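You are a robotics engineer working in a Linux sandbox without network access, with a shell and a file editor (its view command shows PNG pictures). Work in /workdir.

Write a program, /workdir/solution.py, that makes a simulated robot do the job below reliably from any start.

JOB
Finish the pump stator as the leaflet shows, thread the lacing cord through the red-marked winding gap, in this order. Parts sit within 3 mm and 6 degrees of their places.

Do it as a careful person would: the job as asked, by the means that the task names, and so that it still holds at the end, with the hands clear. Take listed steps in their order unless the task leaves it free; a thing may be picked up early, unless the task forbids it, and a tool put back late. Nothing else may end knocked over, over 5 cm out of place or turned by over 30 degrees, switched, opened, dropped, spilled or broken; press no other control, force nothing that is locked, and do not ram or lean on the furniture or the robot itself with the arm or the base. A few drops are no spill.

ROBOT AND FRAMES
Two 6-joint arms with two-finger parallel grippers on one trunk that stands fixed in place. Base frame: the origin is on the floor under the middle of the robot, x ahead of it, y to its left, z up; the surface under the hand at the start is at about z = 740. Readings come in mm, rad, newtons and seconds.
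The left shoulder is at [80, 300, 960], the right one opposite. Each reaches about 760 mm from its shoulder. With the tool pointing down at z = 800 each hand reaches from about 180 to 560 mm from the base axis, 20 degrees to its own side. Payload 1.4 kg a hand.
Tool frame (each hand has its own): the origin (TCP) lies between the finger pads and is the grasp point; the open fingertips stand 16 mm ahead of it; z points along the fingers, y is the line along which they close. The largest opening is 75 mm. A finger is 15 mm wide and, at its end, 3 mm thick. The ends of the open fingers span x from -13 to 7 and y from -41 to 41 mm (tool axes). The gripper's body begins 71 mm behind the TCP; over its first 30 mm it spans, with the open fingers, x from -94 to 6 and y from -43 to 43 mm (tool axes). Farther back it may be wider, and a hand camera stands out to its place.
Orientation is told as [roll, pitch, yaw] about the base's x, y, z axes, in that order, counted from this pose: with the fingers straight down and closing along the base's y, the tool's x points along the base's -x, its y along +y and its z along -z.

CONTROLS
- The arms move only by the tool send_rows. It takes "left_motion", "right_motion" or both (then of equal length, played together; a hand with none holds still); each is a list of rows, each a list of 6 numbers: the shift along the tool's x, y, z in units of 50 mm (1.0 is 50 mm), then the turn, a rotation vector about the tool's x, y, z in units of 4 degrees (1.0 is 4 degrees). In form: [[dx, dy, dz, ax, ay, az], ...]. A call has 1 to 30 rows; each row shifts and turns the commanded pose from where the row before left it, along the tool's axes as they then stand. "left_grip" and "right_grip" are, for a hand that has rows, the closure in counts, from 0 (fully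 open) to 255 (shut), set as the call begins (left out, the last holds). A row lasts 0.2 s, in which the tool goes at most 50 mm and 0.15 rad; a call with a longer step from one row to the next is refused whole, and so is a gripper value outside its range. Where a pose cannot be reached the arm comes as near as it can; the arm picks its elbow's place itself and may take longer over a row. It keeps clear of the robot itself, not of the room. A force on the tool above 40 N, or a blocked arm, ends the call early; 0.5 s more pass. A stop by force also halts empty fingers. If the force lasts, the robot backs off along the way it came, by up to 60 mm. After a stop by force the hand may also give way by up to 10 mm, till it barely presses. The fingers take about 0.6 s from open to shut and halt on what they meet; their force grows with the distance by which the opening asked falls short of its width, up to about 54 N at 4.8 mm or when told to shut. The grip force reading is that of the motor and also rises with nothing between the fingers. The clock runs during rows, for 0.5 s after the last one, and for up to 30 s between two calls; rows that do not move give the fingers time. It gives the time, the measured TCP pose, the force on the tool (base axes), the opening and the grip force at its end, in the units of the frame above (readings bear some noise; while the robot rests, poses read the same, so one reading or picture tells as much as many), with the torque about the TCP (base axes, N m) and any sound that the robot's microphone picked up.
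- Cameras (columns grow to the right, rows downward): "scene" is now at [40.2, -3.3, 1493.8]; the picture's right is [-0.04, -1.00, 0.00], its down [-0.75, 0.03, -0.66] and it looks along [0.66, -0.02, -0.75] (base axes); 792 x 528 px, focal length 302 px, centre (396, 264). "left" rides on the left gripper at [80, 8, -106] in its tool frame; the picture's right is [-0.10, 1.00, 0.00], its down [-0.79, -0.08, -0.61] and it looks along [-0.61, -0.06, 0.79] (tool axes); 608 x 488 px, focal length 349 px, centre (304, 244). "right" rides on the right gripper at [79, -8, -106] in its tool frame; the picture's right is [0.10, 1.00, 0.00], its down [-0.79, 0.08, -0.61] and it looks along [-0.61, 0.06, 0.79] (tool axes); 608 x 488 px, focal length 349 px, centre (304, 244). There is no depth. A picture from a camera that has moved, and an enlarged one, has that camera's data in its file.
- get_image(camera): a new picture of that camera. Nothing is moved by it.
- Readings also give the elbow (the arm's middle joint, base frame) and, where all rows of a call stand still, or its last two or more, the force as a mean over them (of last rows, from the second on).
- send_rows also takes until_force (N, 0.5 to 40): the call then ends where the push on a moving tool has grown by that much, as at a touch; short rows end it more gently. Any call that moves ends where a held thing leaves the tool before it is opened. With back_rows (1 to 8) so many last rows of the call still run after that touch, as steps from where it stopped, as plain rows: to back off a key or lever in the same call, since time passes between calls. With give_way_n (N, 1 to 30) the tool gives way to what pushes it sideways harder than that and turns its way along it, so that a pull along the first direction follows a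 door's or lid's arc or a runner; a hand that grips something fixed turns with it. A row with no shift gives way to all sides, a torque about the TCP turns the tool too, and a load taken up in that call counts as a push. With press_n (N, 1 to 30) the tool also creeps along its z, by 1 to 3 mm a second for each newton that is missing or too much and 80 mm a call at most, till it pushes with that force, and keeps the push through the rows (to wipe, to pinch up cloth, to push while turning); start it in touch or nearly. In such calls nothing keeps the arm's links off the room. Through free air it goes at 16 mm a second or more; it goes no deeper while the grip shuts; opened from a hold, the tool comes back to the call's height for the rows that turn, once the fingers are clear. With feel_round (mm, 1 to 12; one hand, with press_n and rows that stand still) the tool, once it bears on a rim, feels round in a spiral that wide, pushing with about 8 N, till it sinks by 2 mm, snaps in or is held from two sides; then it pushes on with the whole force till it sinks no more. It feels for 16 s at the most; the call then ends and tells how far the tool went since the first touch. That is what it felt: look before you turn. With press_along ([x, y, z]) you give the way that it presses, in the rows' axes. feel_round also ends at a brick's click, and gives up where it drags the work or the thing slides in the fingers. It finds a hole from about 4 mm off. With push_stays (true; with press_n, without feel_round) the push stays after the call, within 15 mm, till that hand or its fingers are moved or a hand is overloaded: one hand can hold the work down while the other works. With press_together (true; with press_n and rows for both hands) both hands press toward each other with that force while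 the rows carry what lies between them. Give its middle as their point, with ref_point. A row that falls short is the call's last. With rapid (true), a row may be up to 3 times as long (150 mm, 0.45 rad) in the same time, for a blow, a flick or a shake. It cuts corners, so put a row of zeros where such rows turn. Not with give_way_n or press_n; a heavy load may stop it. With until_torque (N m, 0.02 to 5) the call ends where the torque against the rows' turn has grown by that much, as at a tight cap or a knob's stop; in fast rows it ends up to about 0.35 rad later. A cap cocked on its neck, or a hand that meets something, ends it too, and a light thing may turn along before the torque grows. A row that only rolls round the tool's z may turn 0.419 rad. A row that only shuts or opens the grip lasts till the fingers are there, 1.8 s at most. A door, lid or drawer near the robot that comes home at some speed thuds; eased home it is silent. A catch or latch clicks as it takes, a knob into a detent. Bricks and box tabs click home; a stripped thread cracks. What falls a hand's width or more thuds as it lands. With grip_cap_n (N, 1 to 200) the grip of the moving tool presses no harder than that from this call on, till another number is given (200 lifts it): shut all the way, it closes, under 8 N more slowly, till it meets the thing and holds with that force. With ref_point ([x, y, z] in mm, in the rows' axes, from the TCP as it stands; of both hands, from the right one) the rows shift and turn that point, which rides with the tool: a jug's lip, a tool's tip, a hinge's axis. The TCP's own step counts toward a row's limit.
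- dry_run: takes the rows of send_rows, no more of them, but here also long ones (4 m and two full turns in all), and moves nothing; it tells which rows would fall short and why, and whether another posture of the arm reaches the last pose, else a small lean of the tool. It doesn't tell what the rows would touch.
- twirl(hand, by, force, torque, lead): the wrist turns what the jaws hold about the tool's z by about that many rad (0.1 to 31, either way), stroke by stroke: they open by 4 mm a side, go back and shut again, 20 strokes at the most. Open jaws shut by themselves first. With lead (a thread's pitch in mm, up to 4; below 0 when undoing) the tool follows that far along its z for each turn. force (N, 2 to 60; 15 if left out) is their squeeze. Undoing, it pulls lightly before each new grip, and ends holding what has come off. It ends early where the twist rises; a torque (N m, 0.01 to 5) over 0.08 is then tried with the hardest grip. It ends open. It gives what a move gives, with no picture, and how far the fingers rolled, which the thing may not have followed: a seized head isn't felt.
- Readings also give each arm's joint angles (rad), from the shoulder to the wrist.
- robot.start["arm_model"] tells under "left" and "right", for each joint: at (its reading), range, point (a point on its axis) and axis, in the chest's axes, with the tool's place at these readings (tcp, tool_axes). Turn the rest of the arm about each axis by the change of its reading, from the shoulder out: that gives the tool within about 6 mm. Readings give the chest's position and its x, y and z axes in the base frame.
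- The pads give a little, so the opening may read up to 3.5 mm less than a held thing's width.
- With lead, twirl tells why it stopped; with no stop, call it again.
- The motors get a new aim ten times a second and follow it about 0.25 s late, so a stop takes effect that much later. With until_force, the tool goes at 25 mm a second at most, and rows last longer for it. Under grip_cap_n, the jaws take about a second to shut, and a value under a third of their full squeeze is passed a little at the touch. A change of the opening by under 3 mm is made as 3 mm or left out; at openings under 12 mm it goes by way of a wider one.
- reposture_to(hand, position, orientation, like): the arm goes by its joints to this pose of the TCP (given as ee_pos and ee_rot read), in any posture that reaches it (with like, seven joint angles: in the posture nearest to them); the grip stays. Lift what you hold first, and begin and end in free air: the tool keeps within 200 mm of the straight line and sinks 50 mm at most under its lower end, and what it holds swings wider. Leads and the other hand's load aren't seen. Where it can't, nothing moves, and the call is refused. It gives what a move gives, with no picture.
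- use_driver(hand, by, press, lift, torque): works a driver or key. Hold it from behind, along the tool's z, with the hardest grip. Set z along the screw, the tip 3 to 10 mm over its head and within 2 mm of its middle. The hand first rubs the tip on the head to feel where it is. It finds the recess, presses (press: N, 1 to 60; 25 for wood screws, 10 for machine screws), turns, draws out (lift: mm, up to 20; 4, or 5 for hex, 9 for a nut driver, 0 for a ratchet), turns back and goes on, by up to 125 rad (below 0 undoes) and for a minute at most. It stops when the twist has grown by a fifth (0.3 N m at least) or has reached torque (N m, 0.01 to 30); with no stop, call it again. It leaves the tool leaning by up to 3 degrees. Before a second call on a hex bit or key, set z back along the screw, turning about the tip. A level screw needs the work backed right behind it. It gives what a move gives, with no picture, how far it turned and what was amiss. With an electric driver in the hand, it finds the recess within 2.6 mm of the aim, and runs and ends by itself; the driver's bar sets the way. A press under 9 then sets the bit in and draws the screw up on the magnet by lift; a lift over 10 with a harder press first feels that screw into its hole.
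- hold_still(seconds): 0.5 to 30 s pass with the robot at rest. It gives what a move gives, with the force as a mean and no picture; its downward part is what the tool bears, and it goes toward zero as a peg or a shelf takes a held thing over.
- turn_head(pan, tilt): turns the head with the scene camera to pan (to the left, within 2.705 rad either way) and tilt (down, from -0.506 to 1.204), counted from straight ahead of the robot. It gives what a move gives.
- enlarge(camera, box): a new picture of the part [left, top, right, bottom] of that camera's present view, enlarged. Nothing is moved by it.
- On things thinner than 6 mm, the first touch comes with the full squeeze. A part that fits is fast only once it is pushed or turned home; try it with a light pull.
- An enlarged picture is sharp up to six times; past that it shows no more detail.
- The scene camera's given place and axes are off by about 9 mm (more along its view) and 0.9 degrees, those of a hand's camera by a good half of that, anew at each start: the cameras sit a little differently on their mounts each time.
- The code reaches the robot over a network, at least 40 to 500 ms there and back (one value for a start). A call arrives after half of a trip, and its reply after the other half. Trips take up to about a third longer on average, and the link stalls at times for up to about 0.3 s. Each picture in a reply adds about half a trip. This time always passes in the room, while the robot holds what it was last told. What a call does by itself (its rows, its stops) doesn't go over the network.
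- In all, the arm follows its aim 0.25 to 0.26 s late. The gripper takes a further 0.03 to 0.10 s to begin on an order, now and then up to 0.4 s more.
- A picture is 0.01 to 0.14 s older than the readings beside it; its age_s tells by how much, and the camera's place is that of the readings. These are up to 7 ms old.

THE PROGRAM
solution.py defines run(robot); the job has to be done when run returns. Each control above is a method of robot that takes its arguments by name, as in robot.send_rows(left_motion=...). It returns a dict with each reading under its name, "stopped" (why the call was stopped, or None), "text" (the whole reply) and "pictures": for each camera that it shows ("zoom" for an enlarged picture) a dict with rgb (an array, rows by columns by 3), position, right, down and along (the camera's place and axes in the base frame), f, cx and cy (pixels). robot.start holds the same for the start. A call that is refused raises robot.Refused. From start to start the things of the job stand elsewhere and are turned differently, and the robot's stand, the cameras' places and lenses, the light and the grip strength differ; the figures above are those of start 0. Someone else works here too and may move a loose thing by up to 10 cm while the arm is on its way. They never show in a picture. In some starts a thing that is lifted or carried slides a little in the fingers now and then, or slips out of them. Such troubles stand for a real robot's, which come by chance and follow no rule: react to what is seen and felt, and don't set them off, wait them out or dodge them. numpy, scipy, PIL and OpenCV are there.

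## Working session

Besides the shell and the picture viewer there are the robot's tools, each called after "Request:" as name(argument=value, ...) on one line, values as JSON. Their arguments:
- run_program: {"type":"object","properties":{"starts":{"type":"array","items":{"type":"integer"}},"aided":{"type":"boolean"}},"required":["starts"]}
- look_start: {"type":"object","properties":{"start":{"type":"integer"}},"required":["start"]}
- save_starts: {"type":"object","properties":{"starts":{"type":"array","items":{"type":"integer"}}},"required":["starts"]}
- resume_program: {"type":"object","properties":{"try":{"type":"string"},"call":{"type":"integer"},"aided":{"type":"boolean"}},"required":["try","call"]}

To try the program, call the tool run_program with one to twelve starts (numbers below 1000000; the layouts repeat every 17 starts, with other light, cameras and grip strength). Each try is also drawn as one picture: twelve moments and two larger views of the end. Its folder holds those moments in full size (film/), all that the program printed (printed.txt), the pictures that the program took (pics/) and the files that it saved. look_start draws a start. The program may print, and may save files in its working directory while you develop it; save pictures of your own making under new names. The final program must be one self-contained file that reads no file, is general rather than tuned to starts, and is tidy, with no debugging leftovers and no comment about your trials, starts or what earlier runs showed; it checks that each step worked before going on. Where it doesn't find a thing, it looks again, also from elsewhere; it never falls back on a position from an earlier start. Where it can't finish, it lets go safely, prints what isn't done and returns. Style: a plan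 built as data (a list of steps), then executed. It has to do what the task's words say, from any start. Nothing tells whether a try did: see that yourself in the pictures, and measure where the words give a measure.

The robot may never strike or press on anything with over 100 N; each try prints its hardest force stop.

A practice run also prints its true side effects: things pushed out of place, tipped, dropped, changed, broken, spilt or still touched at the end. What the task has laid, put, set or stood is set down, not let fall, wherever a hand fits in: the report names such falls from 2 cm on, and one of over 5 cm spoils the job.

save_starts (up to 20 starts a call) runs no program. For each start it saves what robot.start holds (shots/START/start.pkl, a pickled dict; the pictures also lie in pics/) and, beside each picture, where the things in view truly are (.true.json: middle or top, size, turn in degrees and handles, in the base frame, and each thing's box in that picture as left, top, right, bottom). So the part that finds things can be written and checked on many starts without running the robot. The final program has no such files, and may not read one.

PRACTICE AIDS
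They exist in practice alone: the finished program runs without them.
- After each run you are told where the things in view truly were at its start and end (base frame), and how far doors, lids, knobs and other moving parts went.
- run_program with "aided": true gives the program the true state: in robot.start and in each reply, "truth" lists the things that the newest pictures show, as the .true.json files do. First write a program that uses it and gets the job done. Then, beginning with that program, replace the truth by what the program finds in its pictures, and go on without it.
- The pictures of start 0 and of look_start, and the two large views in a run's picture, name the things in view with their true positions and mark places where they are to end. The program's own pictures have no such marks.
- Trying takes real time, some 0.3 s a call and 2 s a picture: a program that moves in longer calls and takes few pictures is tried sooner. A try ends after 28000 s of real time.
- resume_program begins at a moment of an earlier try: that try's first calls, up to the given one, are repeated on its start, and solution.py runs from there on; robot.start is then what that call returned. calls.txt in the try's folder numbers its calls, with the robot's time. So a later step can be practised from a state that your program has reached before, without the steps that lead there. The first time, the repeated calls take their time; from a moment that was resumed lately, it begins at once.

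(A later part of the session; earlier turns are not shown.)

```bash
cd /workdir/dev; cat body.py arm.py bench.py
```

```text
from shapes import *

# ---------------------------------------------------------------- the arm's build


class Linkage:
    """Joints: swing, shoulder, elbow, wrist pitch, wrist side, roll; all zero stands straight up."""

    LINKS = ((0, 0, 0), (20.0, 0, 0), (0, 0, 264.0), (0, 0, 252.2), (0, 0, 73.8), (0, 0, 0))
    AXES = (Z, Y, Y, Y, X, Z)
    TOOL = (43.5, 0, 166.7)
    LOW = np.array([-2.5, -1.5, 0.0, -1.29, -1.53, -2.05])
    HIGH = np.array([2.5, 2.05, 2.8, 1.77, 1.53, 2.05])

    def __init__(self, root):
        self.root = root

    def frames(self, joints):
        T, frames = self.root, []
        for link, axis, angle in zip(self.LINKS, self.AXES, joints):
            T = T @ pose(rot(axis * angle), link)
            frames.append(T)
        return frames + [T @ shift(self.TOOL)]

    def tool(self, joints):
        return self.frames(joints)[-1]

    def solve(self, T):
        """The joint angles for tool poses, and how many mm the arm could stretch farther."""
        upper, fore, last = (link[2] for link in self.LINKS[2:5])
        T = inv(self.root) @ T
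        x, y, z = (T[..., :3, :] @ np.r_[np.negative(self.TOOL), 1]).T
        swing = np.arctan2(y, x)
        north, west, upward = (T[..., k, :3].T for k in range(3))
        forward, sideways = north * np.cos(swing) + west * np.sin(swing), west * np.cos(swing) - north * np.sin(swing)
        pitch = np.pi - np.arctan2(forward[2], -upward[2])
        side, roll = -np.arcsin(np.clip(sideways[2], -1, 1)), np.arctan2(sideways[0], sideways[1])
        ahead, up = np.hypot(x, y) - self.LINKS[1][0] - last * np.sin(pitch), z - last * np.cos(pitch)
        span = np.hypot(ahead, up)
        elbow = np.arccos(np.clip((span ** 2 - upper ** 2 - fore ** 2) / (2 * upper * fore), -1, 1))
        shoulder = np.arctan2(ahead, up) - np.arctan2(fore * np.sin(elbow), upper + fore * np.cos(elbow))
        return np.stack([swing, shoulder, elbow, pitch - shoulder - elbow, side, roll], -1), upper + fore - span

    def spare(self, T, offsets=0.0):
        """What is left to the nearest limit, counting a degree of a joint as 2 mm of stretch."""
        joints, stretch = self.solve(T)
        below, above = joints - offsets - self.LOW, self.HIGH - joints + offsets
        return np.minimum(stretch, 2 * np.degrees(np.minimum(np.delete(below, 2, -1).min(-1), above.min(-1))))


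class Gripper:
    """The hand's shape in its tool frame."""

    FRONT, TIP, ROOT = 7.0, 16.0, -71.0
    BACK = ((-71, -47, -35, -19, -1, 16), (-88, -88, -64, -42, -24, -4.2))
    THICK = ((-71, -45, -40, -10.2, 16), (22, 22, 20.4, 7.9, 3.3))
    BODY = ((-44, 0, -79), (50, 43, 8))
    MOTOR = ((-43.5, 0, -110), (-43.5, 0, -175), 31)

    def __init__(self, side):
        self.side = side
        self.camera = np.array([90, 8 * side, -120.0])
        self.stick = (self.camera * (0, 1, 1) - X * 15, self.camera, 6)
        self.stored = {}

    def balls(self, opening):
        """Rows of centre and radius that cover its surface."""
        opening = round(opening)
        if opening not in self.stored:
            skin = []
            for z in np.r_[np.arange(self.TIP, -14, -2.0), np.arange(-14, self.ROOT, -3.0)]:
                back, thick = np.interp(z, *self.BACK), np.interp(z, *self.THICK)
                rim = [line((self.FRONT, 0, z), (self.FRONT, thick, z), 3),
                       line((self.FRONT, thick, z), (back, thick, z), 3 if z > -14 else 9),
                       line((back, thick, z), (back, 0, z), 4)]
                skin += [(np.vstack(rim) + Y * opening / 2) * (1, side, 1) for side in (-1, 1)]
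            middle, half = np.array(self.BODY)
            corners = [middle + half * (x, y, 1) for x, y in ((1, 1), (1, -1), (-1, -1), (-1, 1), (1, 1))]
            skin += [line(a, b, 4) - Z * drop for a, b in zip(corners, corners[1:]) for drop in (0, 8, 16)]
            skin = np.vstack(skin)
            rods = [(line(a, b, radius / 2), radius) for a, b, radius in (self.MOTOR, self.stick)]
            rods.append((self.camera[None], 16))
            self.stored[opening] = np.vstack([np.c_[skin, np.zeros(len(skin))]]
                                             + [np.c_[spots, np.full(len(spots), r)] for spots, r in rods])
        return self.stored[opening]

    def distance(self, points, opening):
        x, y, z = points.T
        beside = np.abs(y) - opening / 2
        finger = np.max([x - self.FRONT, (np.interp(z, *self.BACK) - x) * 0.65, -beside,
                         (beside - np.interp(z, *self.THICK)) * 0.92, z - self.TIP, self.ROOT - z], 0)
        return np.min([finger, box_distance(points, *self.BODY), rod_distance(points, *self.MOTOR),
                       rod_distance(points, *self.stick), np.linalg.norm(points - self.camera, axis=1) - 16], 0)


class Fingers:
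    """The fingers' outline as their own camera sees it."""

    OUTER = ((7, 3.3, 16), (7, 7.86, -10.15), (7, 20.36, -40))
    INNER = ((7, 0, 16), (-4.15, 0, 16), (-24, 1.26, -1), (-42, 2.89, -19))

    def __init__(self, opening):
        rows = []
        for side in (-1, 1):
            for chain, outward in ((self.OUTER, Y * side), (self.INNER, Z - X / 2)):
                corners = (np.array(chain) + Y * opening / 2) * (1, side, 1)
                rows += [edge(a + unit(b - a), b - unit(b - a), outward, EITHER, 1.2)
                         for a, b in zip(corners, corners[1:])]
        self.rows = np.vstack(rows)

    def edges(self, eye):
        return self.rows
from body import *

# ---------------------------------------------------------------- moving an arm


class Trouble(Exception):
    """A step did not work out."""


class Arm:
    """An arm's readings, the joint angles it was last told, and what is known of its errors."""

    WIDEST = 75.0
    PLAY = np.radians([0.1, 0.06, 0.06, 0.12, 0.18, 0.2])

    def __init__(self, robot, name):
        self.robot, self.name = robot, name
        first, shoulder = np.add(robot.start["arm_model"][name]["point"][:2], robot.start["chest position"])
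        self.on_base = Linkage(shift(first[0], first[1], shoulder[2]))
        self.linkage = Linkage(self.on_base.root)
        self.gripper = Gripper(np.sign(first[1]))
        self.offsets, self.untrimmed = np.zeros(6), None
        self.note(robot.start)
        self.told = self.read.copy()
        picture = robot.start["pictures"][name]
        self.mount = inv(self.tool) @ View(picture).told
        self.lens = picture["f"], np.array(picture["rgb"].shape[1::-1])
        self.held = self.hold = self.in_hand = self.partner = self.stopped = None

    def note(self, reply):
        R = Rotation.from_euler("xyz", reply[self.name + "_ee_rot"]).as_matrix() @ POINTING_DOWN
        self.read = self.on_base.solve(pose(R, reply[self.name + "_ee_pos"]))[0]
        self.opening = reply[self.name + "_opening"]
        self.force = np.array(reply.get(self.name + "_mean force", reply[self.name + "_wrist_force"]))

    @property
    def joints(self):
        return self.read + self.offsets

    @property
    def tool(self):
        return self.linkage.tool(self.joints)

    @property
    def aim(self):
        """Where the tool would be if the joints did just as they were told."""
        return self.linkage.tool(self.told + self.offsets)

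    @property
    def lag(self):
        return twist_to(self.tool, self.aim)[:3]

    @property
    def camera(self):
        return self.tool @ self.mount

    def joints_for(self, T):
        return self.linkage.solve(T)[0]

    def spare(self, T):
        return self.linkage.spare(T, self.offsets)

    def limbs(self, joints):
        frames = self.linkage.frames(joints)
        elbow, wrist, hand = (frames[k][:3, 3] for k in (2, 3, 4))
        return frames[-1], [(elbow, wrist, 38), (wrist, hand, 52)]

    def balls(self, joints, opening, carrying=True):
        """The tool's pose, and rows of centre and radius that cover forearm, hand and load."""
        T, limbs = self.limbs(joints)
        hand = self.gripper.balls(opening)
        rows = [np.c_[apply(T, hand[:, :3]), hand[:, 3]]]
        rows += [np.insert(line(a, b, 25), 3, radius, 1) for a, b, radius in limbs]
        if self.held and carrying:
            rows.append(np.insert(apply(T @ self.in_hand, self.held.spots), 3, 0, 1))
        return T, np.vstack(rows)

    def distance(self, points, joints, opening):
        T, limbs = self.limbs(joints)
        found = np.min([rod_distance(points, *limb) for limb in limbs], 0)
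        local = apply(inv(T), points)
        rough = np.linalg.norm(local - (0, 0, -70), axis=1) - 140
        near = rough < 30
        rough[near] = self.gripper.distance(local[near], opening)
        return np.minimum(found, rough)

    def follow(self, path, opening=None, **options):
        """Run through these true joint angles, one row each; False if something stopped the arm."""
        if opening is not None:
            options[self.name + "_grip"] = int(np.clip(round(255 * (1 - opening / self.WIDEST)), 0, 255))
        for first in range(0, len(path), 30):
            chunk = np.array(path[first:first + 30]) - self.offsets
            poses = [self.linkage.tool(joints) for joints in [self.told, *chunk]]
            steps = [inv(a) @ b for a, b in zip(poses, poses[1:])]
            rows = [[*(step[:3, 3] / 50), *(np.degrees(rotvec(step[:3, :3])) / 4)] for step in steps]
            reply = self.robot.send_rows(**{self.name + "_motion": rows}, **options)
            for arm in (self, self.partner):
                arm.note(reply)
            self.stopped = reply["stopped"]
            self.told = self.read.copy() if self.stopped else chunk[-1]
            if self.stopped:
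                return False
        return True

    def swing(self, start, goal, step=36.0):
        """Joint angles on the straight way between two postures, a row apart."""
        samples = [self.linkage.tool(joints) for joints in np.linspace(start, goal, 6)]
        gaps = np.array([apart(a, b) for a, b in zip(samples, samples[1:])])
        rows = 5 * max((gaps / (step, min(step / 5, 7.5))).max(), np.abs(goal - start).max() / 5 / 0.14)
        return list(np.linspace(start, goal, int(rows) + 2)[1:])

    def straight(self, start, goal, step=12.0):
        """Joint angles on the straight way between two tool poses."""
        distance, angle = apart(start, goal)
        rows = int(max(distance / step, angle / min(step / 2, 7))) + 1
        twist = twist_to(start, goal)
        return [self.joints_for(nudged(start, twist * (k + 1) / rows)) for k in range(rows)]

    def glide(self, goal, step=12.0, pause=3, **options):
        path = self.straight(self.aim, goal, step)
        return self.follow(path + path[-1:] * pause, **options)

    def rest(self, rows=1, **options):
        return self.follow([self.told + self.offsets] * rows, **options)

    @property
    def trimmed(self):
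        return self.untrimmed is not None

    def trim(self, T):
        """Correct the arm's place by T, for the neighbourhood of this posture."""
        if not self.trimmed:
            self.untrimmed = self.linkage.root
        self.linkage.root = squared(T @ self.linkage.root)

    def untrim(self):
        if self.trimmed:
            self.linkage.root, self.untrimmed = self.untrimmed, None

    def keep(self, part, hold):
        self.held, self.hold, self.in_hand = part, hold, inv(hold.T)

    def let_go(self, gape):
        self.rest(4, opening=self.hold.width + gape)
        self.held = None

    def sensitivity(self, point):
        """How a pose seen at this point shifts with each joint's offset and with the camera's mount."""
        frames = self.linkage.frames(self.joints)
        columns = []
        for T, axis in zip(frames, self.linkage.AXES):
            axis = T[:3, :3] @ axis
            columns.append(np.r_[np.cross(axis, point - T[:3, 3]), axis])
        return np.hstack([np.array(columns).T, leverage(frames[-1], point)])


class Calibration:
    """A Kalman filter over the robot's place at the stator, its joint offsets and its camera mounts."""

    def __init__(self, arms):
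        self.slices = {arm: slice(6 + 12 * k, 18 + 12 * k) for k, arm in enumerate(arms)}
        each = np.r_[np.radians([1.0, 1.0, 1.0, 2.5, 2.5, 2.5]), spread(6, 0.5)]
        self.P = np.diag(np.r_[12, 12, 3, np.radians([0.01, 0.01, 1.0]), each, each] ** 2)

    def move_base(self, T):
        for arm in self.slices:
            arm.linkage.root = T @ arm.linkage.root
            if arm.trimmed:
                arm.untrimmed = T @ arm.untrimmed

    def set_mount(self, arm, mount, covariance):
        arm.mount = mount
        block = slice(self.slices[arm].start + 6, self.slices[arm].stop)
        self.P[block, block] = covariance + np.diag(spread(0.3, 0.05) ** 2)

    def model(self, arm, point):
        H = np.zeros((6, len(self.P)))
        H[:, self.slices[arm]] = arm.sensitivity(point)
        H[:, :6] = np.eye(6)
        H[:3, 3:6] = -cross_matrix(point)
        play = H[:, self.slices[arm]][:, :6] * arm.PLAY
        return H, play @ play.T + np.diag(spread(0.5, 0.1) ** 2)

    def doubt(self, arm, point):
        """The covariance of where this arm's camera would see a pose that is fixed to the bench."""
        H, noise = self.model(arm, point)
        return H @ self.P @ H.T + noise

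    def learn(self, arm, seen, covariance):
        """Take in a sighting of the stator, given in the camera's frame."""
        total = np.zeros(len(self.P))
        for _ in range(3):
            found = arm.camera @ seen
            H, noise = self.model(arm, found[:3, 3])
            gain = self.P @ H.T @ np.linalg.inv(H @ self.P @ H.T + noise + 4 * covariance)
            change = gain @ (twist_to(found, HERE) + H @ total) - total
            total += change
            self.move_base(nudged(HERE, change[:6]))
            for each, block in self.slices.items():
                each.offsets = each.offsets + change[block][:6]
                each.mount = nudged(HERE, change[block][6:]) @ each.mount
        self.P = (np.eye(len(self.P)) - gain @ H) @ self.P
        joints = np.arange(6) + self.slices[arm].start
        self.P[joints, joints] += (0.3 * arm.PLAY) ** 2
from arm import *

# ---------------------------------------------------------------- the bench: what stands where, and ways round it


class Bench:
    """Everything is told in the stator's frame."""

    WALL = 125.0
    PARKED = np.radians([35, 5, 88, 87, 0, 0])

    def __init__(self, robot):
        self.robot = robot
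        self.arms = [Arm(robot, "left"), Arm(robot, "right")]
        self.arms[0].partner, self.arms[1].partner = self.arms[::-1]
        self.calibration = Calibration(self.arms)
        self.stator = Stator()
        self.parts, self.racks = [], []
        self.chance = np.random.default_rng(0)

    def parked(self, arm):
        return self.PARKED * (arm.gripper.side, 1, 1, 1, 1, 1)

    def standing(self, without=()):
        return [part for part in self.parts if part not in without and all(arm.held is not part for arm in self.arms)]

    def gap(self, balls, without=()):
        """From these balls to the nearest thing on the bench, as far as that is under 30 mm."""
        points, radii = balls[:, :3], balls[:, 3]
        gap = min(30, (np.minimum(points[:, 2] - BENCH, self.WALL - points[:, 0]) - radii).min())
        things = [(self.stator.distance, HERE, np.zeros(3), (97, 97, 95))] if self.stator not in without else []
        things += [(part.distance, part.T, part.middle, part.half + 2) for part in self.standing(without)]
        things += [(None, HERE, *rack) for rack in self.racks]
        for measure, T, middle, half in things:
            near = (np.abs(points - apply(T, middle)) - np.abs(T[:3, :3]) @ half).max(1) < gap + radii
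            if near.any():
                local = apply(inv(T), points[near])
                gap = min(gap, ((measure(local) if measure else box_distance(local, middle, half)) - radii[near]).min())
        return gap

    def clearance(self, arm, joints, opening=None, without=(), carrying=True):
        """The least gap between this arm, in this posture, and the things on the bench."""
        opening = arm.opening if opening is None else opening
        T, balls = arm.balls(joints, opening, carrying)
        gap = self.gap(balls, without)
        if arm.held and carrying:
            gap = min(gap, arm.held.CORD - np.linalg.norm(apply(T @ arm.in_hand, Z * arm.held.LENGTH) - Stator.KNOT))
        spots = np.vstack([self.stator.spots] + [apply(part.T, part.spots) for part in self.standing(without)
                                                 if np.linalg.norm(part.centre - T[:3, 3]) < 200])
        return min(gap, arm.gripper.distance(apply(inv(T), spots), opening).min() - 1.5)

    def elbow_room(self, arm, joints, others=None, openings=None):
        """The least gap between the two arms."""
        other = arm.partner
        sides = list(zip((arm, other), (joints, other.joints if others is None else others),
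                         openings or (arm.opening, other.opening)))
        gaps = []
        for first, second in (sides, sides[::-1]):
            balls = first[0].balls(*first[1:], carrying=openings is None)[1]
            gaps.append((second[0].distance(balls[:, :3], *second[1:]) - balls[:, 3]).min())
        return min(gaps)

    def free(self, arm, path, gap, room):
        return all(self.clearance(arm, joints) > gap and self.elbow_room(arm, joints) > room
                   for joints in path[len(path) // 2::-1] + path[len(path) // 2 + 1:])

    def raised(self, arm, joints, lift, back):
        T = shift(Z * lift) @ arm.linkage.tool(joints) @ shift(-Z * back)
        return arm.joints_for(T) if arm.spare(T) > 0 else joints

    def route(self, arm, goal):
        """A short clear way by the joints from where the arm is told to be to the goal."""
        start = arm.told + arm.offsets
        gap = min(14, 0.7 * min(self.clearance(arm, start), self.clearance(arm, goal)) - 0.5)
        room = min(25, 0.7 * min(self.elbow_room(arm, start), self.elbow_room(arm, goal)) - 0.5)
        detours = ((0, 0), (50, 0), (25, 50), (110, 20), (70, 110), (190, 50), (0, 70), (150, 160))
        heads, tails = ([self.raised(arm, end, *detour) for detour in detours] for end in (start, goal))
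        ways = [[start, head, tail, goal] for head in heads for tail in tails]
        ways += [[start, head, self.parked(arm), tail, goal] for head in heads for tail in tails]
        known = {}
        for way in sorted(ways, key=lambda way: np.abs(np.diff(way, axis=0) * (3, 3, 2, 1, 1, 0.5)).max(1).sum()):
            legs = [(a, b) for a, b in zip(way, way[1:]) if np.abs(a - b).max() > 1e-6]
            for a, b in legs:
                key = a.tobytes() + b.tobytes()
                if key not in known:
                    known[key] = self.free(arm, arm.swing(a, b, 12), gap, room)
                if not known[key]:
                    break
            else:
                return [joints for a, b in legs for joints in arm.swing(a, b) + [b]][:-1]
        return None

    def travel(self, arm, goal, opening=None):
        """Take the arm to these joint angles, sending the other arm aside if it is in the way."""
        other = arm.partner
        if opening is None and np.abs(arm.told + arm.offsets - goal).max() < 0.01:
            return
        path = self.route(arm, goal) if other.held or self.elbow_room(arm, goal) > 45 else None
        if path is None and not other.held and np.abs(other.joints - self.parked(other)).max() > 0.1:
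            self.travel(other, self.parked(other))
            path = self.route(arm, goal)
        if path is None:
            raise Trouble(f"no clear way for the {arm.name} arm")
        arm.untrim()
        if not arm.follow(path + [goal] * 4, opening):
            raise Trouble(f"the {arm.name} arm was stopped: {arm.stopped}")
```

```bash
cd /workdir/dev; cat eyes.py grips.py
```

```text
from bench import *

# ---------------------------------------------------------------- looking


class Eyes(Bench):
    def photo(self, arm, point, span):
        """A picture that covers span mm round the point, from an arm's camera or (None) the head's."""
        T, (f, size) = (arm.camera, arm.lens) if arm else (self.head, self.head_lens)
        local = apply(inv(T), point)
        half = size / 2 / np.clip(size[1] * local[2] / (span * f), 1, 6)
        middle = np.clip(size / 2 + f * local[:2] / max(local[2], 1), half, size - half)
        box = [float(value) for value in (*(middle - half), *(middle + half))]
        view = View(self.robot.enlarge(camera=arm.name if arm else "scene", box=box)["pictures"]["zoom"], T)
        view.arm = arm
        return view

    def screen(self, view, target):
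        """Tell the view what may stand in front of the target."""
        view.screens = [self.solid_for(view.arm, view.T, target)]
        return view

    def solid_for(self, watcher, camera, target, other=None):
        """What may hide the target from an arm's camera, with the other arm as it stands or in the posture given."""
        def solid(points):
            inside = np.zeros(len(points), bool)
            if target is not self.stator:
                near = (np.abs(points) < 96).all(1)
                inside[near] = self.stator.solid(points[near])
            boxes = [(part.T, part.middle, part.half + 1.5) for part in self.parts if part is not target]
            for T, middle, half in boxes + [(HERE, *rack) for rack in self.racks]:
                if np.linalg.norm(apply(T, middle) - points[0]) < 200:
                    inside |= (np.abs(apply(inv(T), points) - middle) < half).all(1)
            for arm in self.arms:
                if arm is watcher:
                    local = apply(arm.mount @ inv(camera), points)
                    near = (np.abs(local - (-40, 0, -35)) < (55, 65, 56)).all(1)
                    inside[near] |= arm.gripper.distance(local[near], arm.opening) < 0.8
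                else:
                    inside |= arm.distance(points, arm.joints if other is None else other, arm.opening) < 2.5
            return inside
        return solid

    def sight_stator(self, view, tries=1):
        """Set a hand camera's picture right by the stator in it, and learn from that. Gives the fit's covariance."""
        arm = view.arm
        doubt = np.diag(spread(1.5, 0.3) ** 2)
        if not arm.trimmed:
            doubt = 3 * doubt + 2 * self.calibration.doubt(arm, np.zeros(3))
        fit = locate(self.stator, [self.screen(view, self.stator)], HERE, doubt, tries)
        log("stator", arm.name, fit.share, fit.count, twist_to(HERE, fit.T), view=view, items=[(self.stator, fit.T)])
        if fit.count < 20 or fit.share < np.interp(fit.count, (20, 60, 120), (0.8, 0.5, 0.4)):
            return None
        seen = inv(view.T) @ fit.T
        if not arm.trimmed and fit.count > 60:
            self.calibration.learn(arm, seen, fit.covariance)
        arm.trim(inv(arm.camera @ seen))
        view.T = arm.camera
        return fit.covariance

    def vantages(self, arm, point, elevations, distances, count=8000):
        """Camera poses and their joint angles, drawn at random, that show the point clear of the arm's own fingers."""
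        def draw(*spans):
            return self.chance.uniform(*np.transpose(spans), (count, len(spans)))

        looks = Rotation.from_euler("ZYZ", draw((-180, 180), np.add(elevations, 90), (-180, 180)), degrees=True)
        cameras = np.tile(HERE, (count, 1, 1))
        cameras[:, :3, :3] = (looks * Rotation.from_euler("XY", draw((-22, -17), (-22, 22)), degrees=True)).as_matrix()
        cameras[:, :3, 3] = point - looks.apply(Z) * draw(distances)
        cameras = cameras[arm.spare(cameras @ inv(arm.mount)) > 12]
        return cameras, arm.joints_for(cameras @ inv(arm.mount))

    def shown(self, arm, camera, points, target, other=None):
        """The share of the points that this arm's camera would see from there."""
        local = apply(inv(camera), points)
        framed = (np.abs(local[:, :2]) < local[:, 2:] * arm.lens[1] / arm.lens[0] / 2.2).all(1)
        return (framed & ~hidden(points, camera[:3, 3], self.solid_for(arm, camera, target, other))).mean()

    def vantage(self, arm, points, target, cost, elevations, distances, others=(), stay=False):
        """A cheap posture that shows the points and keeps clear of the other arm in these postures."""
        cameras, postures = self.vantages(arm, points.mean(0), elevations, distances)
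        if stay and np.linalg.norm(points.mean(0) - arm.camera[:3, 3]) < distances[1] + 30:
            cameras, postures = np.r_[[arm.camera], cameras], np.r_[[arm.told + arm.offsets], postures]
        options = []
        for k in np.argsort(cost(unit(points.mean(0) - cameras[:, :3, 3]), postures))[:120]:
            if self.clearance(arm, postures[k], 25) > 18 and all(self.elbow_room(arm, postures[k], other) > 50 for other in others):
                options.append((self.shown(arm, cameras[k], points, target, *others[:1]) - len(options) / 200, k))
                if options[-1][0] > 0.85 or len(options) > 40:
                    break
        if not options:
            raise Trouble(f"the {arm.name} camera has no place to look from")
        log("vantage", arm.name, max(options)[0], len(options), cameras[max(options)[1]][:3, 3] - points.mean(0))
        return postures[max(options)[1]]

    def find_mount(self, arm):
        """Find where the camera sits on its hand from the open fingers in its picture."""
        R = arm.mount[:3, :3]
        doubt = np.diag(spread(1, 0.5) ** 2)
        doubt[:3, :3] = R @ np.diag([5.0, 5.0, 9.0]) ** 2 @ R.T
        view = self.photo(arm, apply(arm.tool, (0, 0, -5)), 125)
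        view.T = arm.mount
        fit = locate(Fingers(arm.opening), [view], HERE, doubt, 24, 5)
        log("mount", arm.name, fit.share, twist_to(HERE, fit.T), view=view, items=[(Fingers(arm.opening), fit.T)])
        if fit.share > 0.75:
            self.calibration.set_mount(arm, inv(fit.T) @ arm.mount, fit.covariance)
        return fit.share > 0.75

    def find_stator(self):
        """Find the copper ring in the head's picture, then the whole stator in an enlarged one."""
        picture = self.robot.get_image(camera="scene")["pictures"]["scene"]
        view = View(picture)
        self.head, self.head_lens = view.told, (view.f, view.size)
        grid = np.stack(np.meshgrid(np.arange(300, 800, 4.0), np.arange(-450, 450, 4.0), 740 - BENCH + 25), -1)[:, :, 0]
        radius = 4 * np.hypot(*np.meshgrid(np.arange(-25, 26), np.arange(-25, 26)))
        ring, beside = np.abs(radius - 60) < 9, (radius < 35) | (np.abs(radius - 89) < 9)
        copper = sample(view.log, view.project(grid)[0]) @ np.float32(COPPER)
        score = cv2.filter2D(copper, -1, ring / ring.sum() - beside / beside.sum())
        peaks = np.argwhere(score == cv2.dilate(score, np.ones((25, 25), np.uint8)))
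        for peak in sorted(map(tuple, peaks), key=lambda peak: -score[peak])[:2]:
            view = self.photo(None, grid[peak], 240)
            for yaw in (0, 0, 7, -7, 15, -15):
                guess = shift(grid[peak] - Z * 25) @ turn(Z, yaw)
                fit = locate(self.stator, [view], guess, np.r_[9, 9, 9, np.radians([1, 1, 2])], 20)
                log("scene", fit.share, fit.count, fit.T[:3, 3], view=view, items=[(self.stator, fit.T)])
                if fit.share > 0.55:
                    self.head = inv(fit.T) @ view.told
                    middle = view.at_height(view.project(fit.T[:3, 3])[0], 740 - BENCH)
                    self.calibration.move_base(inv(shift(middle) @ turn(Z, np.degrees(rotvec(fit.T[:3, :3])[2]) / 2)))
                    return True
        return False

    def calibrate(self, arm, sightings=4):
        """Look at the stator from several unlike postures to learn the arm's errors."""
        options = [joints for joints in self.vantages(arm, Z * 15, (38, 65), (210, 300))[1]
                   if arm.linkage.tool(joints)[2, 3] > 135][:60]
        visited, good = [], 0
        for _ in range(sightings + 4):
            usable = [joints for joints in options if self.clearance(arm, joints) > 25]
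            if visited:
                joints = max(usable, key=lambda joints: min(np.linalg.norm(joints - old) for old in visited))
            else:
                joints = min(usable, key=lambda joints: np.abs(joints[4:]).sum())
            visited.append(joints)
            self.travel(arm, joints, 0)
            good += self.sight_stator(self.photo(arm, Z * 15, 190 if good else 260), 30 if good < 3 else 10) is not None
            if good == sightings:
                return
        raise Trouble(f"the {arm.name} camera could not find the stator")

    def search(self, kind, view, poses, floor, keep=12):
        """Rated fits of this kind of part, posed like one of these but anywhere in the picture; nothing shows under floor."""
        shape, guesses = kind(HERE), []
        view.screens = [lambda points: points[:, 2] < floor]
        for T, column in itertools.product(poses, np.linspace(0.1, 0.9, 5)):
            centre = apply(T, shape.middle)
            middle = view.at_height(view.size * (column, 0.5), centre[2])
            here = shift(middle - centre) @ T
            edges = moved(here, shape.edges(apply(inv(here), view.T[:3, 3])))
            edges = edges[(edges[:, 2] > floor + 1) & (edges[:, 9:] == kind.CUE).all(1)]
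            guesses += [(score, shift(way) @ here) for score, way in scan(view, edges, middle, 4)
                        if score > 0.25 and abs(view.project(middle + way)[0][0] / view.size[0] - column) < 0.13]
        fits = [(score, refine(shape, [view], T, np.r_[6, 6, 1.2, np.radians([1.5, 1.5, 5])], (5, 4, 3, 2)))
                for score, T in sorted(guesses, key=lambda guess: -guess[0])[:keep]]
        return [(score * fit.share, fit) for score, fit in fits]

    def survey(self, wanted):
        """Find the parts that stand in their racks; wanted tells how many there are of each kind."""
        sightings = {kind: [] for kind in wanted}
        for point in [(-60, y, BENCH + 30) for y in (235, -230, -430)]:
            view = self.photo(None, point, 240)
            for kind in wanted:
                sightings[kind] += self.search(kind, view, [shift(0, 0, BENCH + kind.FOOT)], BENCH + kind.RACK, 20)
        for kind, count in wanted.items():
            log(kind.NAME, [(round(m, 2), fit.T[:3, 3].round(1)) for m, fit in sorted(sightings[kind], key=lambda s: -s[0])][:10])
            found = []
            for merit, fit in sorted(sightings[kind], key=lambda sighting: -sighting[0]):
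                place = fit.T[:3, 3]
                if np.hypot(*place[:2]) > 100 and all(np.hypot(*(place - part.T[:3, 3])[:2]) > 20 for part in self.parts + found):
                    found.append(kind(fit.T, racked=True))
            if issubclass(kind, RedSleeve):
                others = [part.centre for part in self.parts if isinstance(part, Sleeve)]
                found.sort(key=lambda part: np.linalg.norm(part.centre - np.mean(others, 0)) > 90)
            self.parts += found[:count]
        self.racks = [(np.r_[part.T[:2, 3], BENCH + part.RACK / 2], np.array([25, 28, part.RACK / 2])) for part in self.parts]
        first = max((part.T[:3, 3] * (1, 1, 0) for part in self.parts if isinstance(part, Separator)), key=lambda place: place[1])
        self.racks += [(first + middle + Z * BENCH, np.array(half)) for middle, half in Separator.RACK_END]

    def find_bodkin(self, point):
        view = self.photo(None, point, 240)
        poses = [shift(Z * (BENCH + 10)) @ turn(Z, yaw) @ Bodkin.lying() for yaw in range(0, 360, 6)]
        fits = self.search(Bodkin, view, poses, BENCH)
        merit, fit = max(fits, key=lambda rated: rated[0] * rated[1].merit, default=(0, None))
        log("bodkin", [(round(m, 2), round(f.merit, 2), apply(f.T, Z * 29).round(), f.T[:3, 2].round(2)) for m, f in fits[:5]],
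            view=view, items=[(Bodkin(HERE), fit.T)] if fit else [])
        return fit.T if merit > 0.2 else None
from eyes import *

# ---------------------------------------------------------------- choosing grips


def scarce(margin, ample, weight):
    """The cost of a margin that is less than ample."""
    return weight * max(1 / margin - 1 / ample, 0)


class Hold:
    """A way to hold a part: the tool's pose in the part's frame, and the width between the pads."""

    def __init__(self, T, width, cost=0.0):
        self.T, self.width, self.cost = T, width, cost


def pinch(height, heading, tilt, bite):
    """The tool's pose with its fingertips bite mm beyond a part's middle line at this height."""
    return shift(Z * height) @ tool_axes(heading, tilt) @ shift(Z * (bite - Gripper.TIP))


def sheet_pinch(side, along, tilt, dip=7.0):
    """Pads on a separator's faces, coming from one side, their lowest corner dip mm under its top edge."""
    slope = np.tan(np.radians(tilt))
    behind, ahead = min(17 - along, dip * slope), min(17 + along, dip / slope, 12 * np.cos(np.radians(tilt)))
    middle = along + (behind - ahead) / 2
    chord = shift(-X * Separator.RADIUS) @ station(side * np.degrees(middle / Separator.RADIUS), Separator.RADIUS)
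    corner = shift(0, side * (along - middle), Separator.LENGTH - dip)
    return chord @ corner @ tool_axes(-90 * side, tilt) @ shift(-Gripper.FRONT, 0, -Gripper.TIP)


def level_pinch(kind, roll, along, tilt, dip, heading=0):
    """A hold on the sides of a lying part, the pads' lowest corner ahead of its middle and under its top by these mm."""
    height, width = np.roll(kind.HALF, roll // 90)
    tool = shift(along, 0, height - dip) @ tool_axes(heading, tilt) @ shift(-Gripper.FRONT, 0, -Gripper.TIP)
    return Hold(inv(kind.lying(roll)) @ tool, 2 * width, 10 / dip)


@functools.lru_cache(None)
def holds_for(kind):
    if kind is Wedge:
        holds = [Hold(pinch(59, 0, tilt, 5), 9, abs(tilt - 53) / 4) for tilt in (20, 35, 44, 47, 50, 53, 56, 59, 62, 65, 80)]
        holds += [Hold(pinch(31, 0, tilt, 5), 9, 2) for tilt in (70, 90, 110)]
        holds += [Hold(pinch(height, 0, 90, 1.2), 9, 8) for height in (31, 50)]
    elif kind is Separator:
        holds = [Hold(sheet_pinch(side, along, tilt), 1, abs(tilt - 45) / 8 + abs(along) / 10)
                 for side in (-1, 1) for along in (-12, -4, 4, 11) for tilt in (26, 34, 42, 50, 58, 64, 70, 74, 78)]
    elif kind is Bodkin:
        holds = [level_pinch(kind, roll, -26, tilt, dip) for roll, dips in ((0, (2.4, 3.5, 5)), (90, (3.2, 4.2)))
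                 for dip in dips for tilt in (20, 26, 32, 38, 44, 50, 56)]
        holds += [level_pinch(kind, roll, along, tilt, dip, heading) for roll, dip in ((0, 2.4), (90, 4))
                  for along in (0, 16) for tilt in (0, 30) for heading in (0, 180)]
    else:
        holds = [Hold(pinch(41, 0, tilt, 5), 7.6, abs(tilt - 50) / 6) for tilt in range(35, 72, 5)]
        holds += [Hold(pinch(height, 0, 90, 3.5), 7.6, 8) for height in (8, 37)]
    return [Hold(S @ hold.T, hold.width, hold.cost) for S in kind.symmetries() for hold in holds]


class Seat:
    """Where a part belongs. Lifts are counted from its pose T along out, the way by which it comes in.

    It enters at STROKE, aimed within PLAY; ENTRY deeper it is within ASTRAY of the middle, unless it has gone past.
    It is let go between LEAST and DROP, and the hand goes back by RETREAT. FORCE tells that it bears on something.
    ways are the poses, with their costs, in which it may be brought; rests are those in which it may then be found.
    """

    ENTRY, ASTRAY, FORCE, RETREAT = 8, 3.0, 3.5, 40
    out, part, arm = Z, None, None

    def over(self, way, lift):
        return shift(self.out * lift) @ way

    def offset(self, T):
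        """The lift of this pose, and how far its middle line misses the mouth's middle."""
        lift = (T[:3, 3] - self.T[:3, 3]) @ self.out
        miss = apply(T, Z * max(self.STROKE - lift, 0)) - self.T[:3, 3]
        return lift, miss - miss @ self.out * self.out


class Slot(Seat):
    kind, STROKE, LEAST, DROP, PLAY = Wedge, Wedge.LENGTH - Stator.WEDGE_REST, 27, 36, 1.0

    def __init__(self, angle):
        self.name, self.T = f"slot wedge at {angle:g} degrees", station(angle, Stator.SLOT, -self.STROKE)
        self.ways = [(self.T, 0)]
        self.rests = [self.over(self.T, lift) for lift in range(0, 50, 4)]


class Pocket(Seat):
    kind, STROKE, LEAST, DROP, PLAY = Separator, Stator.RING[3] - Stator.GROOVE_FLOOR, 0, 9, 1.0

    def __init__(self, angle):
        self.name, self.T = f"phase separator at {angle:g} degrees", station(angle, Stator.GROOVE, Stator.GROOVE_FLOOR)
        self.ways = [(self.T @ turn(Y, lean), lean / 2) for lean in range(0, 25, 4)]
        self.rests = [self.T @ shift(X * foot * Stator.GROOVE_PLAY) @ turn(Y, lean)
                      for foot, lean in ((0, 0), (-1, 0), (1, 0), (-1, 5), (-1, 10), (1, -5), (1, -10))]


class Lead(Seat):
    STROKE, LEAST, DROP, PLAY = Stator.LEAD_TOP - Stator.COLLAR_TOP, 3, 18, 0.7

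    def __init__(self, kind):
        self.name, self.kind = f"{kind.NAME} on its lead", kind
        self.T = station(Stator.LEADS[kind.COLOUR], Stator.LEAD, Stator.COLLAR_TOP)
        self.ways = [(self.T @ turn(Z, angle), 0) for angle in range(0, 360, 15)]
        self.rests = [self.over(self.T, lift) for lift in range(0, 30, 3)]


class Gap(Seat):
    """The bodkin's place in the marked gap, with its eye at the stack's rim."""

    kind, STROKE, LEAST, DROP, PLAY = Bodkin, Bodkin.LENGTH, 6, 18, 1.5
    ASTRAY, FORCE, RETREAT = 3.5, 7, 17

    def __init__(self):
        self.name, self.out = "bodkin in the marked gap", station(Stator.GAP)[:3, 0]
        self.T = station(Stator.GAP, Stator.OUTSIDE - Bodkin.LENGTH, 6.5) @ turn(Y, 90)
        self.ways = [(self.T @ turn(Z, roll), 0) for roll in range(0, 360, 90)]
        self.rests = [shift(-Z * drop) @ self.over(self.T, lift) @ turn(Z, roll)
                      for lift in range(-2, 30, 3) for roll, drop in ((0, 5), (90, 4))]


# The (arm, hold) pairs in turn, the pose that the last one leads to, the lift at which it lets go,
# and the part to begin with at its pose.
Chain = collections.namedtuple("Chain", "links way lift part start", defaults=(None, None, None))


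class Planner(Eyes):
    """Finds a chain of holds, from hand to hand if need be, that takes a part into its seat."""

    GAPE, BACK_OFF, HOVER, APPROACH = 13.0, 35.0, 11.0, 40.0
    HANDOVER = 25.0

    def __init__(self, robot):
        super().__init__(robot)
        self.stances, self.meetings, self.finger_gaps = {}, {}, {}

    def room_at(self, arm, T, opening, part):
        return self.clearance(arm, arm.joints_for(T), opening, (part,), False)

    def delivery_cost(self, arm, hold, seat, way, part):
        """The cost of leading a part to this pose with this hold, and the lift at which to let it go."""
        mouth = seat.over(way, seat.STROKE)
        gap = self.room_at(arm, seat.over(way, seat.DROP) @ hold.T, hold.width + 3, part)
        for lift in (0, self.HOVER) if gap > 0.3 else ():
            gap = min(gap, self.room_at(arm, seat.over(mouth, lift) @ hold.T, hold.width, part))
        unseen = hidden(mouth[None, :3, 3] + seat.out * 2, (mouth @ hold.T @ arm.mount)[:3, 3], self.stator.solid).any()
        options = [(np.inf, None)]
        for lift in np.arange(seat.DROP, seat.LEAST - 0.1, -3.0):
            T = seat.over(way, lift) @ hold.T
            gap = min(gap, self.room_at(arm, T, hold.width + 3, part)) if gap > 0.3 else gap
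            if gap <= 0.3 or arm.spare(T) < 4:
                break
            options.append((8 * unseen + (lift - seat.LEAST) / 2 + scarce(gap, 3.8, 16), lift))
        return min(options, key=lambda option: option[0])

    def pick_poses(self, tool):
        return np.array([tool, tool @ shift(-Z * self.BACK_OFF), shift(Z * 45) @ tool])

    def pick_cost(self, arm, T, hold, part):
        gap = self.room_at(arm, T @ hold.T, hold.width, part)
        for tool in self.pick_poses(T @ hold.T)[:2] if gap > 0 else ():
            gap = min(gap, self.room_at(arm, tool, hold.width + self.GAPE, part))
        return scarce(gap + 0.5, 6, 6) if gap > 0 else np.inf

    def handover_cost(self, giver, given, taken):
        gap = self.finger_gap(giver, given, giver.partner, taken)
        return scarce(gap, 12, 50) if gap > 3 and self.meeting(giver, given, taken) is not None else np.inf

    def finger_gap(self, giver, given, taker, taken):
        """The least gap between two hands that hold the same part, or come to it or leave it."""
        key = giver.name, given.T.tobytes(), taken.T.tobytes()
        if key not in self.finger_gaps:
            gaps = []
            for first, one, second, other in ((giver, given, taker, taken), (taker, taken, giver, given)):
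                for back, gape in ((0, 0), (0, self.GAPE), (self.BACK_OFF / 2, self.GAPE)):
                    if min(gaps, default=1) > 0:
                        balls = first.gripper.balls(one.width + gape)[::2]
                        points = apply(inv(other.T) @ one.T @ shift(-Z * back), balls[:, :3])
                        gaps.append((second.gripper.distance(points, other.width) - balls[:, 3]).min())
            self.finger_gaps[key] = min(gaps)
        return self.finger_gaps[key]

    def meeting(self, giver, given, taken):
        """A pose of the giver's tool, low over the bench's free middle, at which the other hand can take over."""
        key = giver.name, given.T.tobytes(), taken.T.tobytes()
        if key not in self.meetings:
            self.meetings[key] = self.find_meeting(giver, given, giver.partner, taken)
        return self.meetings[key]

    def find_meeting(self, giver, given, taker, taken):
        if giver.name not in self.stances:
            middle = (giver.linkage.root[:3, 3] + taker.linkage.root[:3, 3]) / 2
            tools = np.tile(HERE, (40000, 1, 1))
            tools[:, :3, :3] = Rotation.from_quat(self.chance.normal(size=(len(tools), 4))).as_matrix()
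            tools[:, :3, 3] = self.chance.uniform((-230, middle[1] - 70, 10), (-130, middle[1] + 70, 150), (len(tools), 3))
            self.stances[giver.name] = tools[np.minimum(giver.spare(tools), giver.spare(tools @ shift(-Z * self.BACK_OFF))) > 20]
        tools = self.stances[giver.name]
        others = tools @ inv(given.T) @ taken.T
        spares = np.min([giver.spare(tools), taker.spare(others), taker.spare(others @ shift(-Z * self.BACK_OFF))], 0)
        merits = np.minimum(spares, 45) - tools[:, 2, 3] / 8
        openings = given.width + self.GAPE, taken.width + self.GAPE
        for k in [k for k in np.argsort(-merits)[:25] if spares[k] > 14]:
            own, other = giver.joints_for(tools[k]), taker.joints_for(others[k])
            if (min(self.clearance(arm, joints, 25, carrying=False) for arm, joints in ((giver, own), (taker, other))) > 25
                    and self.elbow_room(giver, own, other, openings) > 1):
                return tools[k]
        return None

    def chain(self, seat, parts, holder=None):
        """The cheapest chain into the seat, searched backward; costly checks wait till their turn comes."""
        holds = {arm: holds_for(seat.kind) + [arm.hold] * (arm is holder) for arm in self.arms}
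        queue, order, settled = [], itertools.count(), set()

        def offer(cost, chain, check=None):
            if cost < np.inf:
                heapq.heappush(queue, (cost, next(order), chain, check))

        ways = np.array([way for way, _ in seat.ways])
        for arm in self.arms:
            for hold in holds[arm]:
                spares = np.min([arm.spare(seat.over(ways, lift) @ hold.T) for lift in (seat.DROP, seat.STROKE + self.APPROACH)], 0)
                for (way, cost), spare in zip(seat.ways, spares):
                    if spare > 4 and abs((way @ hold.T)[2, 1]) < 0.5:
                        offer(hold.cost + cost + scarce(spare, 45, 60), Chain([(arm, hold)], way), "delivery")
        while queue:
            cost, _, chain, check = heapq.heappop(queue)
            arm, hold = chain.links[0]
            if check == "pick":
                offer(cost + self.pick_cost(arm, chain.start, hold, chain.part), chain)
            elif chain.part:
                log("chain", cost, [(arm.name, holds[arm].index(hold)) for arm, hold in chain.links], chain.lift)
                return chain
            elif (arm, hold) in settled:
                continue
            elif check == "delivery":
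                extra, lift = self.delivery_cost(arm, hold, seat, chain.way, holder and holder.held)
                offer(cost + extra, chain._replace(lift=lift))
            elif check == "handover":
                offer(cost + self.handover_cost(arm, hold, chain.links[1][1]), chain)
            else:
                settled.add((arm, hold))
                if arm is holder and hold is holder.hold:
                    offer(cost, chain._replace(part=holder.held))
                for part in [] if holder else parts:
                    for T in part.twins():
                        spare = arm.spare(self.pick_poses(T @ hold.T)).min()
                        if spare > 6:
                            offer(cost + scarce(spare, 45, 60), chain._replace(part=part, start=T), "pick")
                for before in holds[arm.partner] if len(chain.links) < 4 else ():
                    if before.T[:3, 2] @ hold.T[:3, 2] < 0.2:
                        offer(cost + self.HANDOVER + before.cost,
                              chain._replace(links=[(arm.partner, before)] + chain.links), "handover")
        raise Trouble("no grip takes it there")
```

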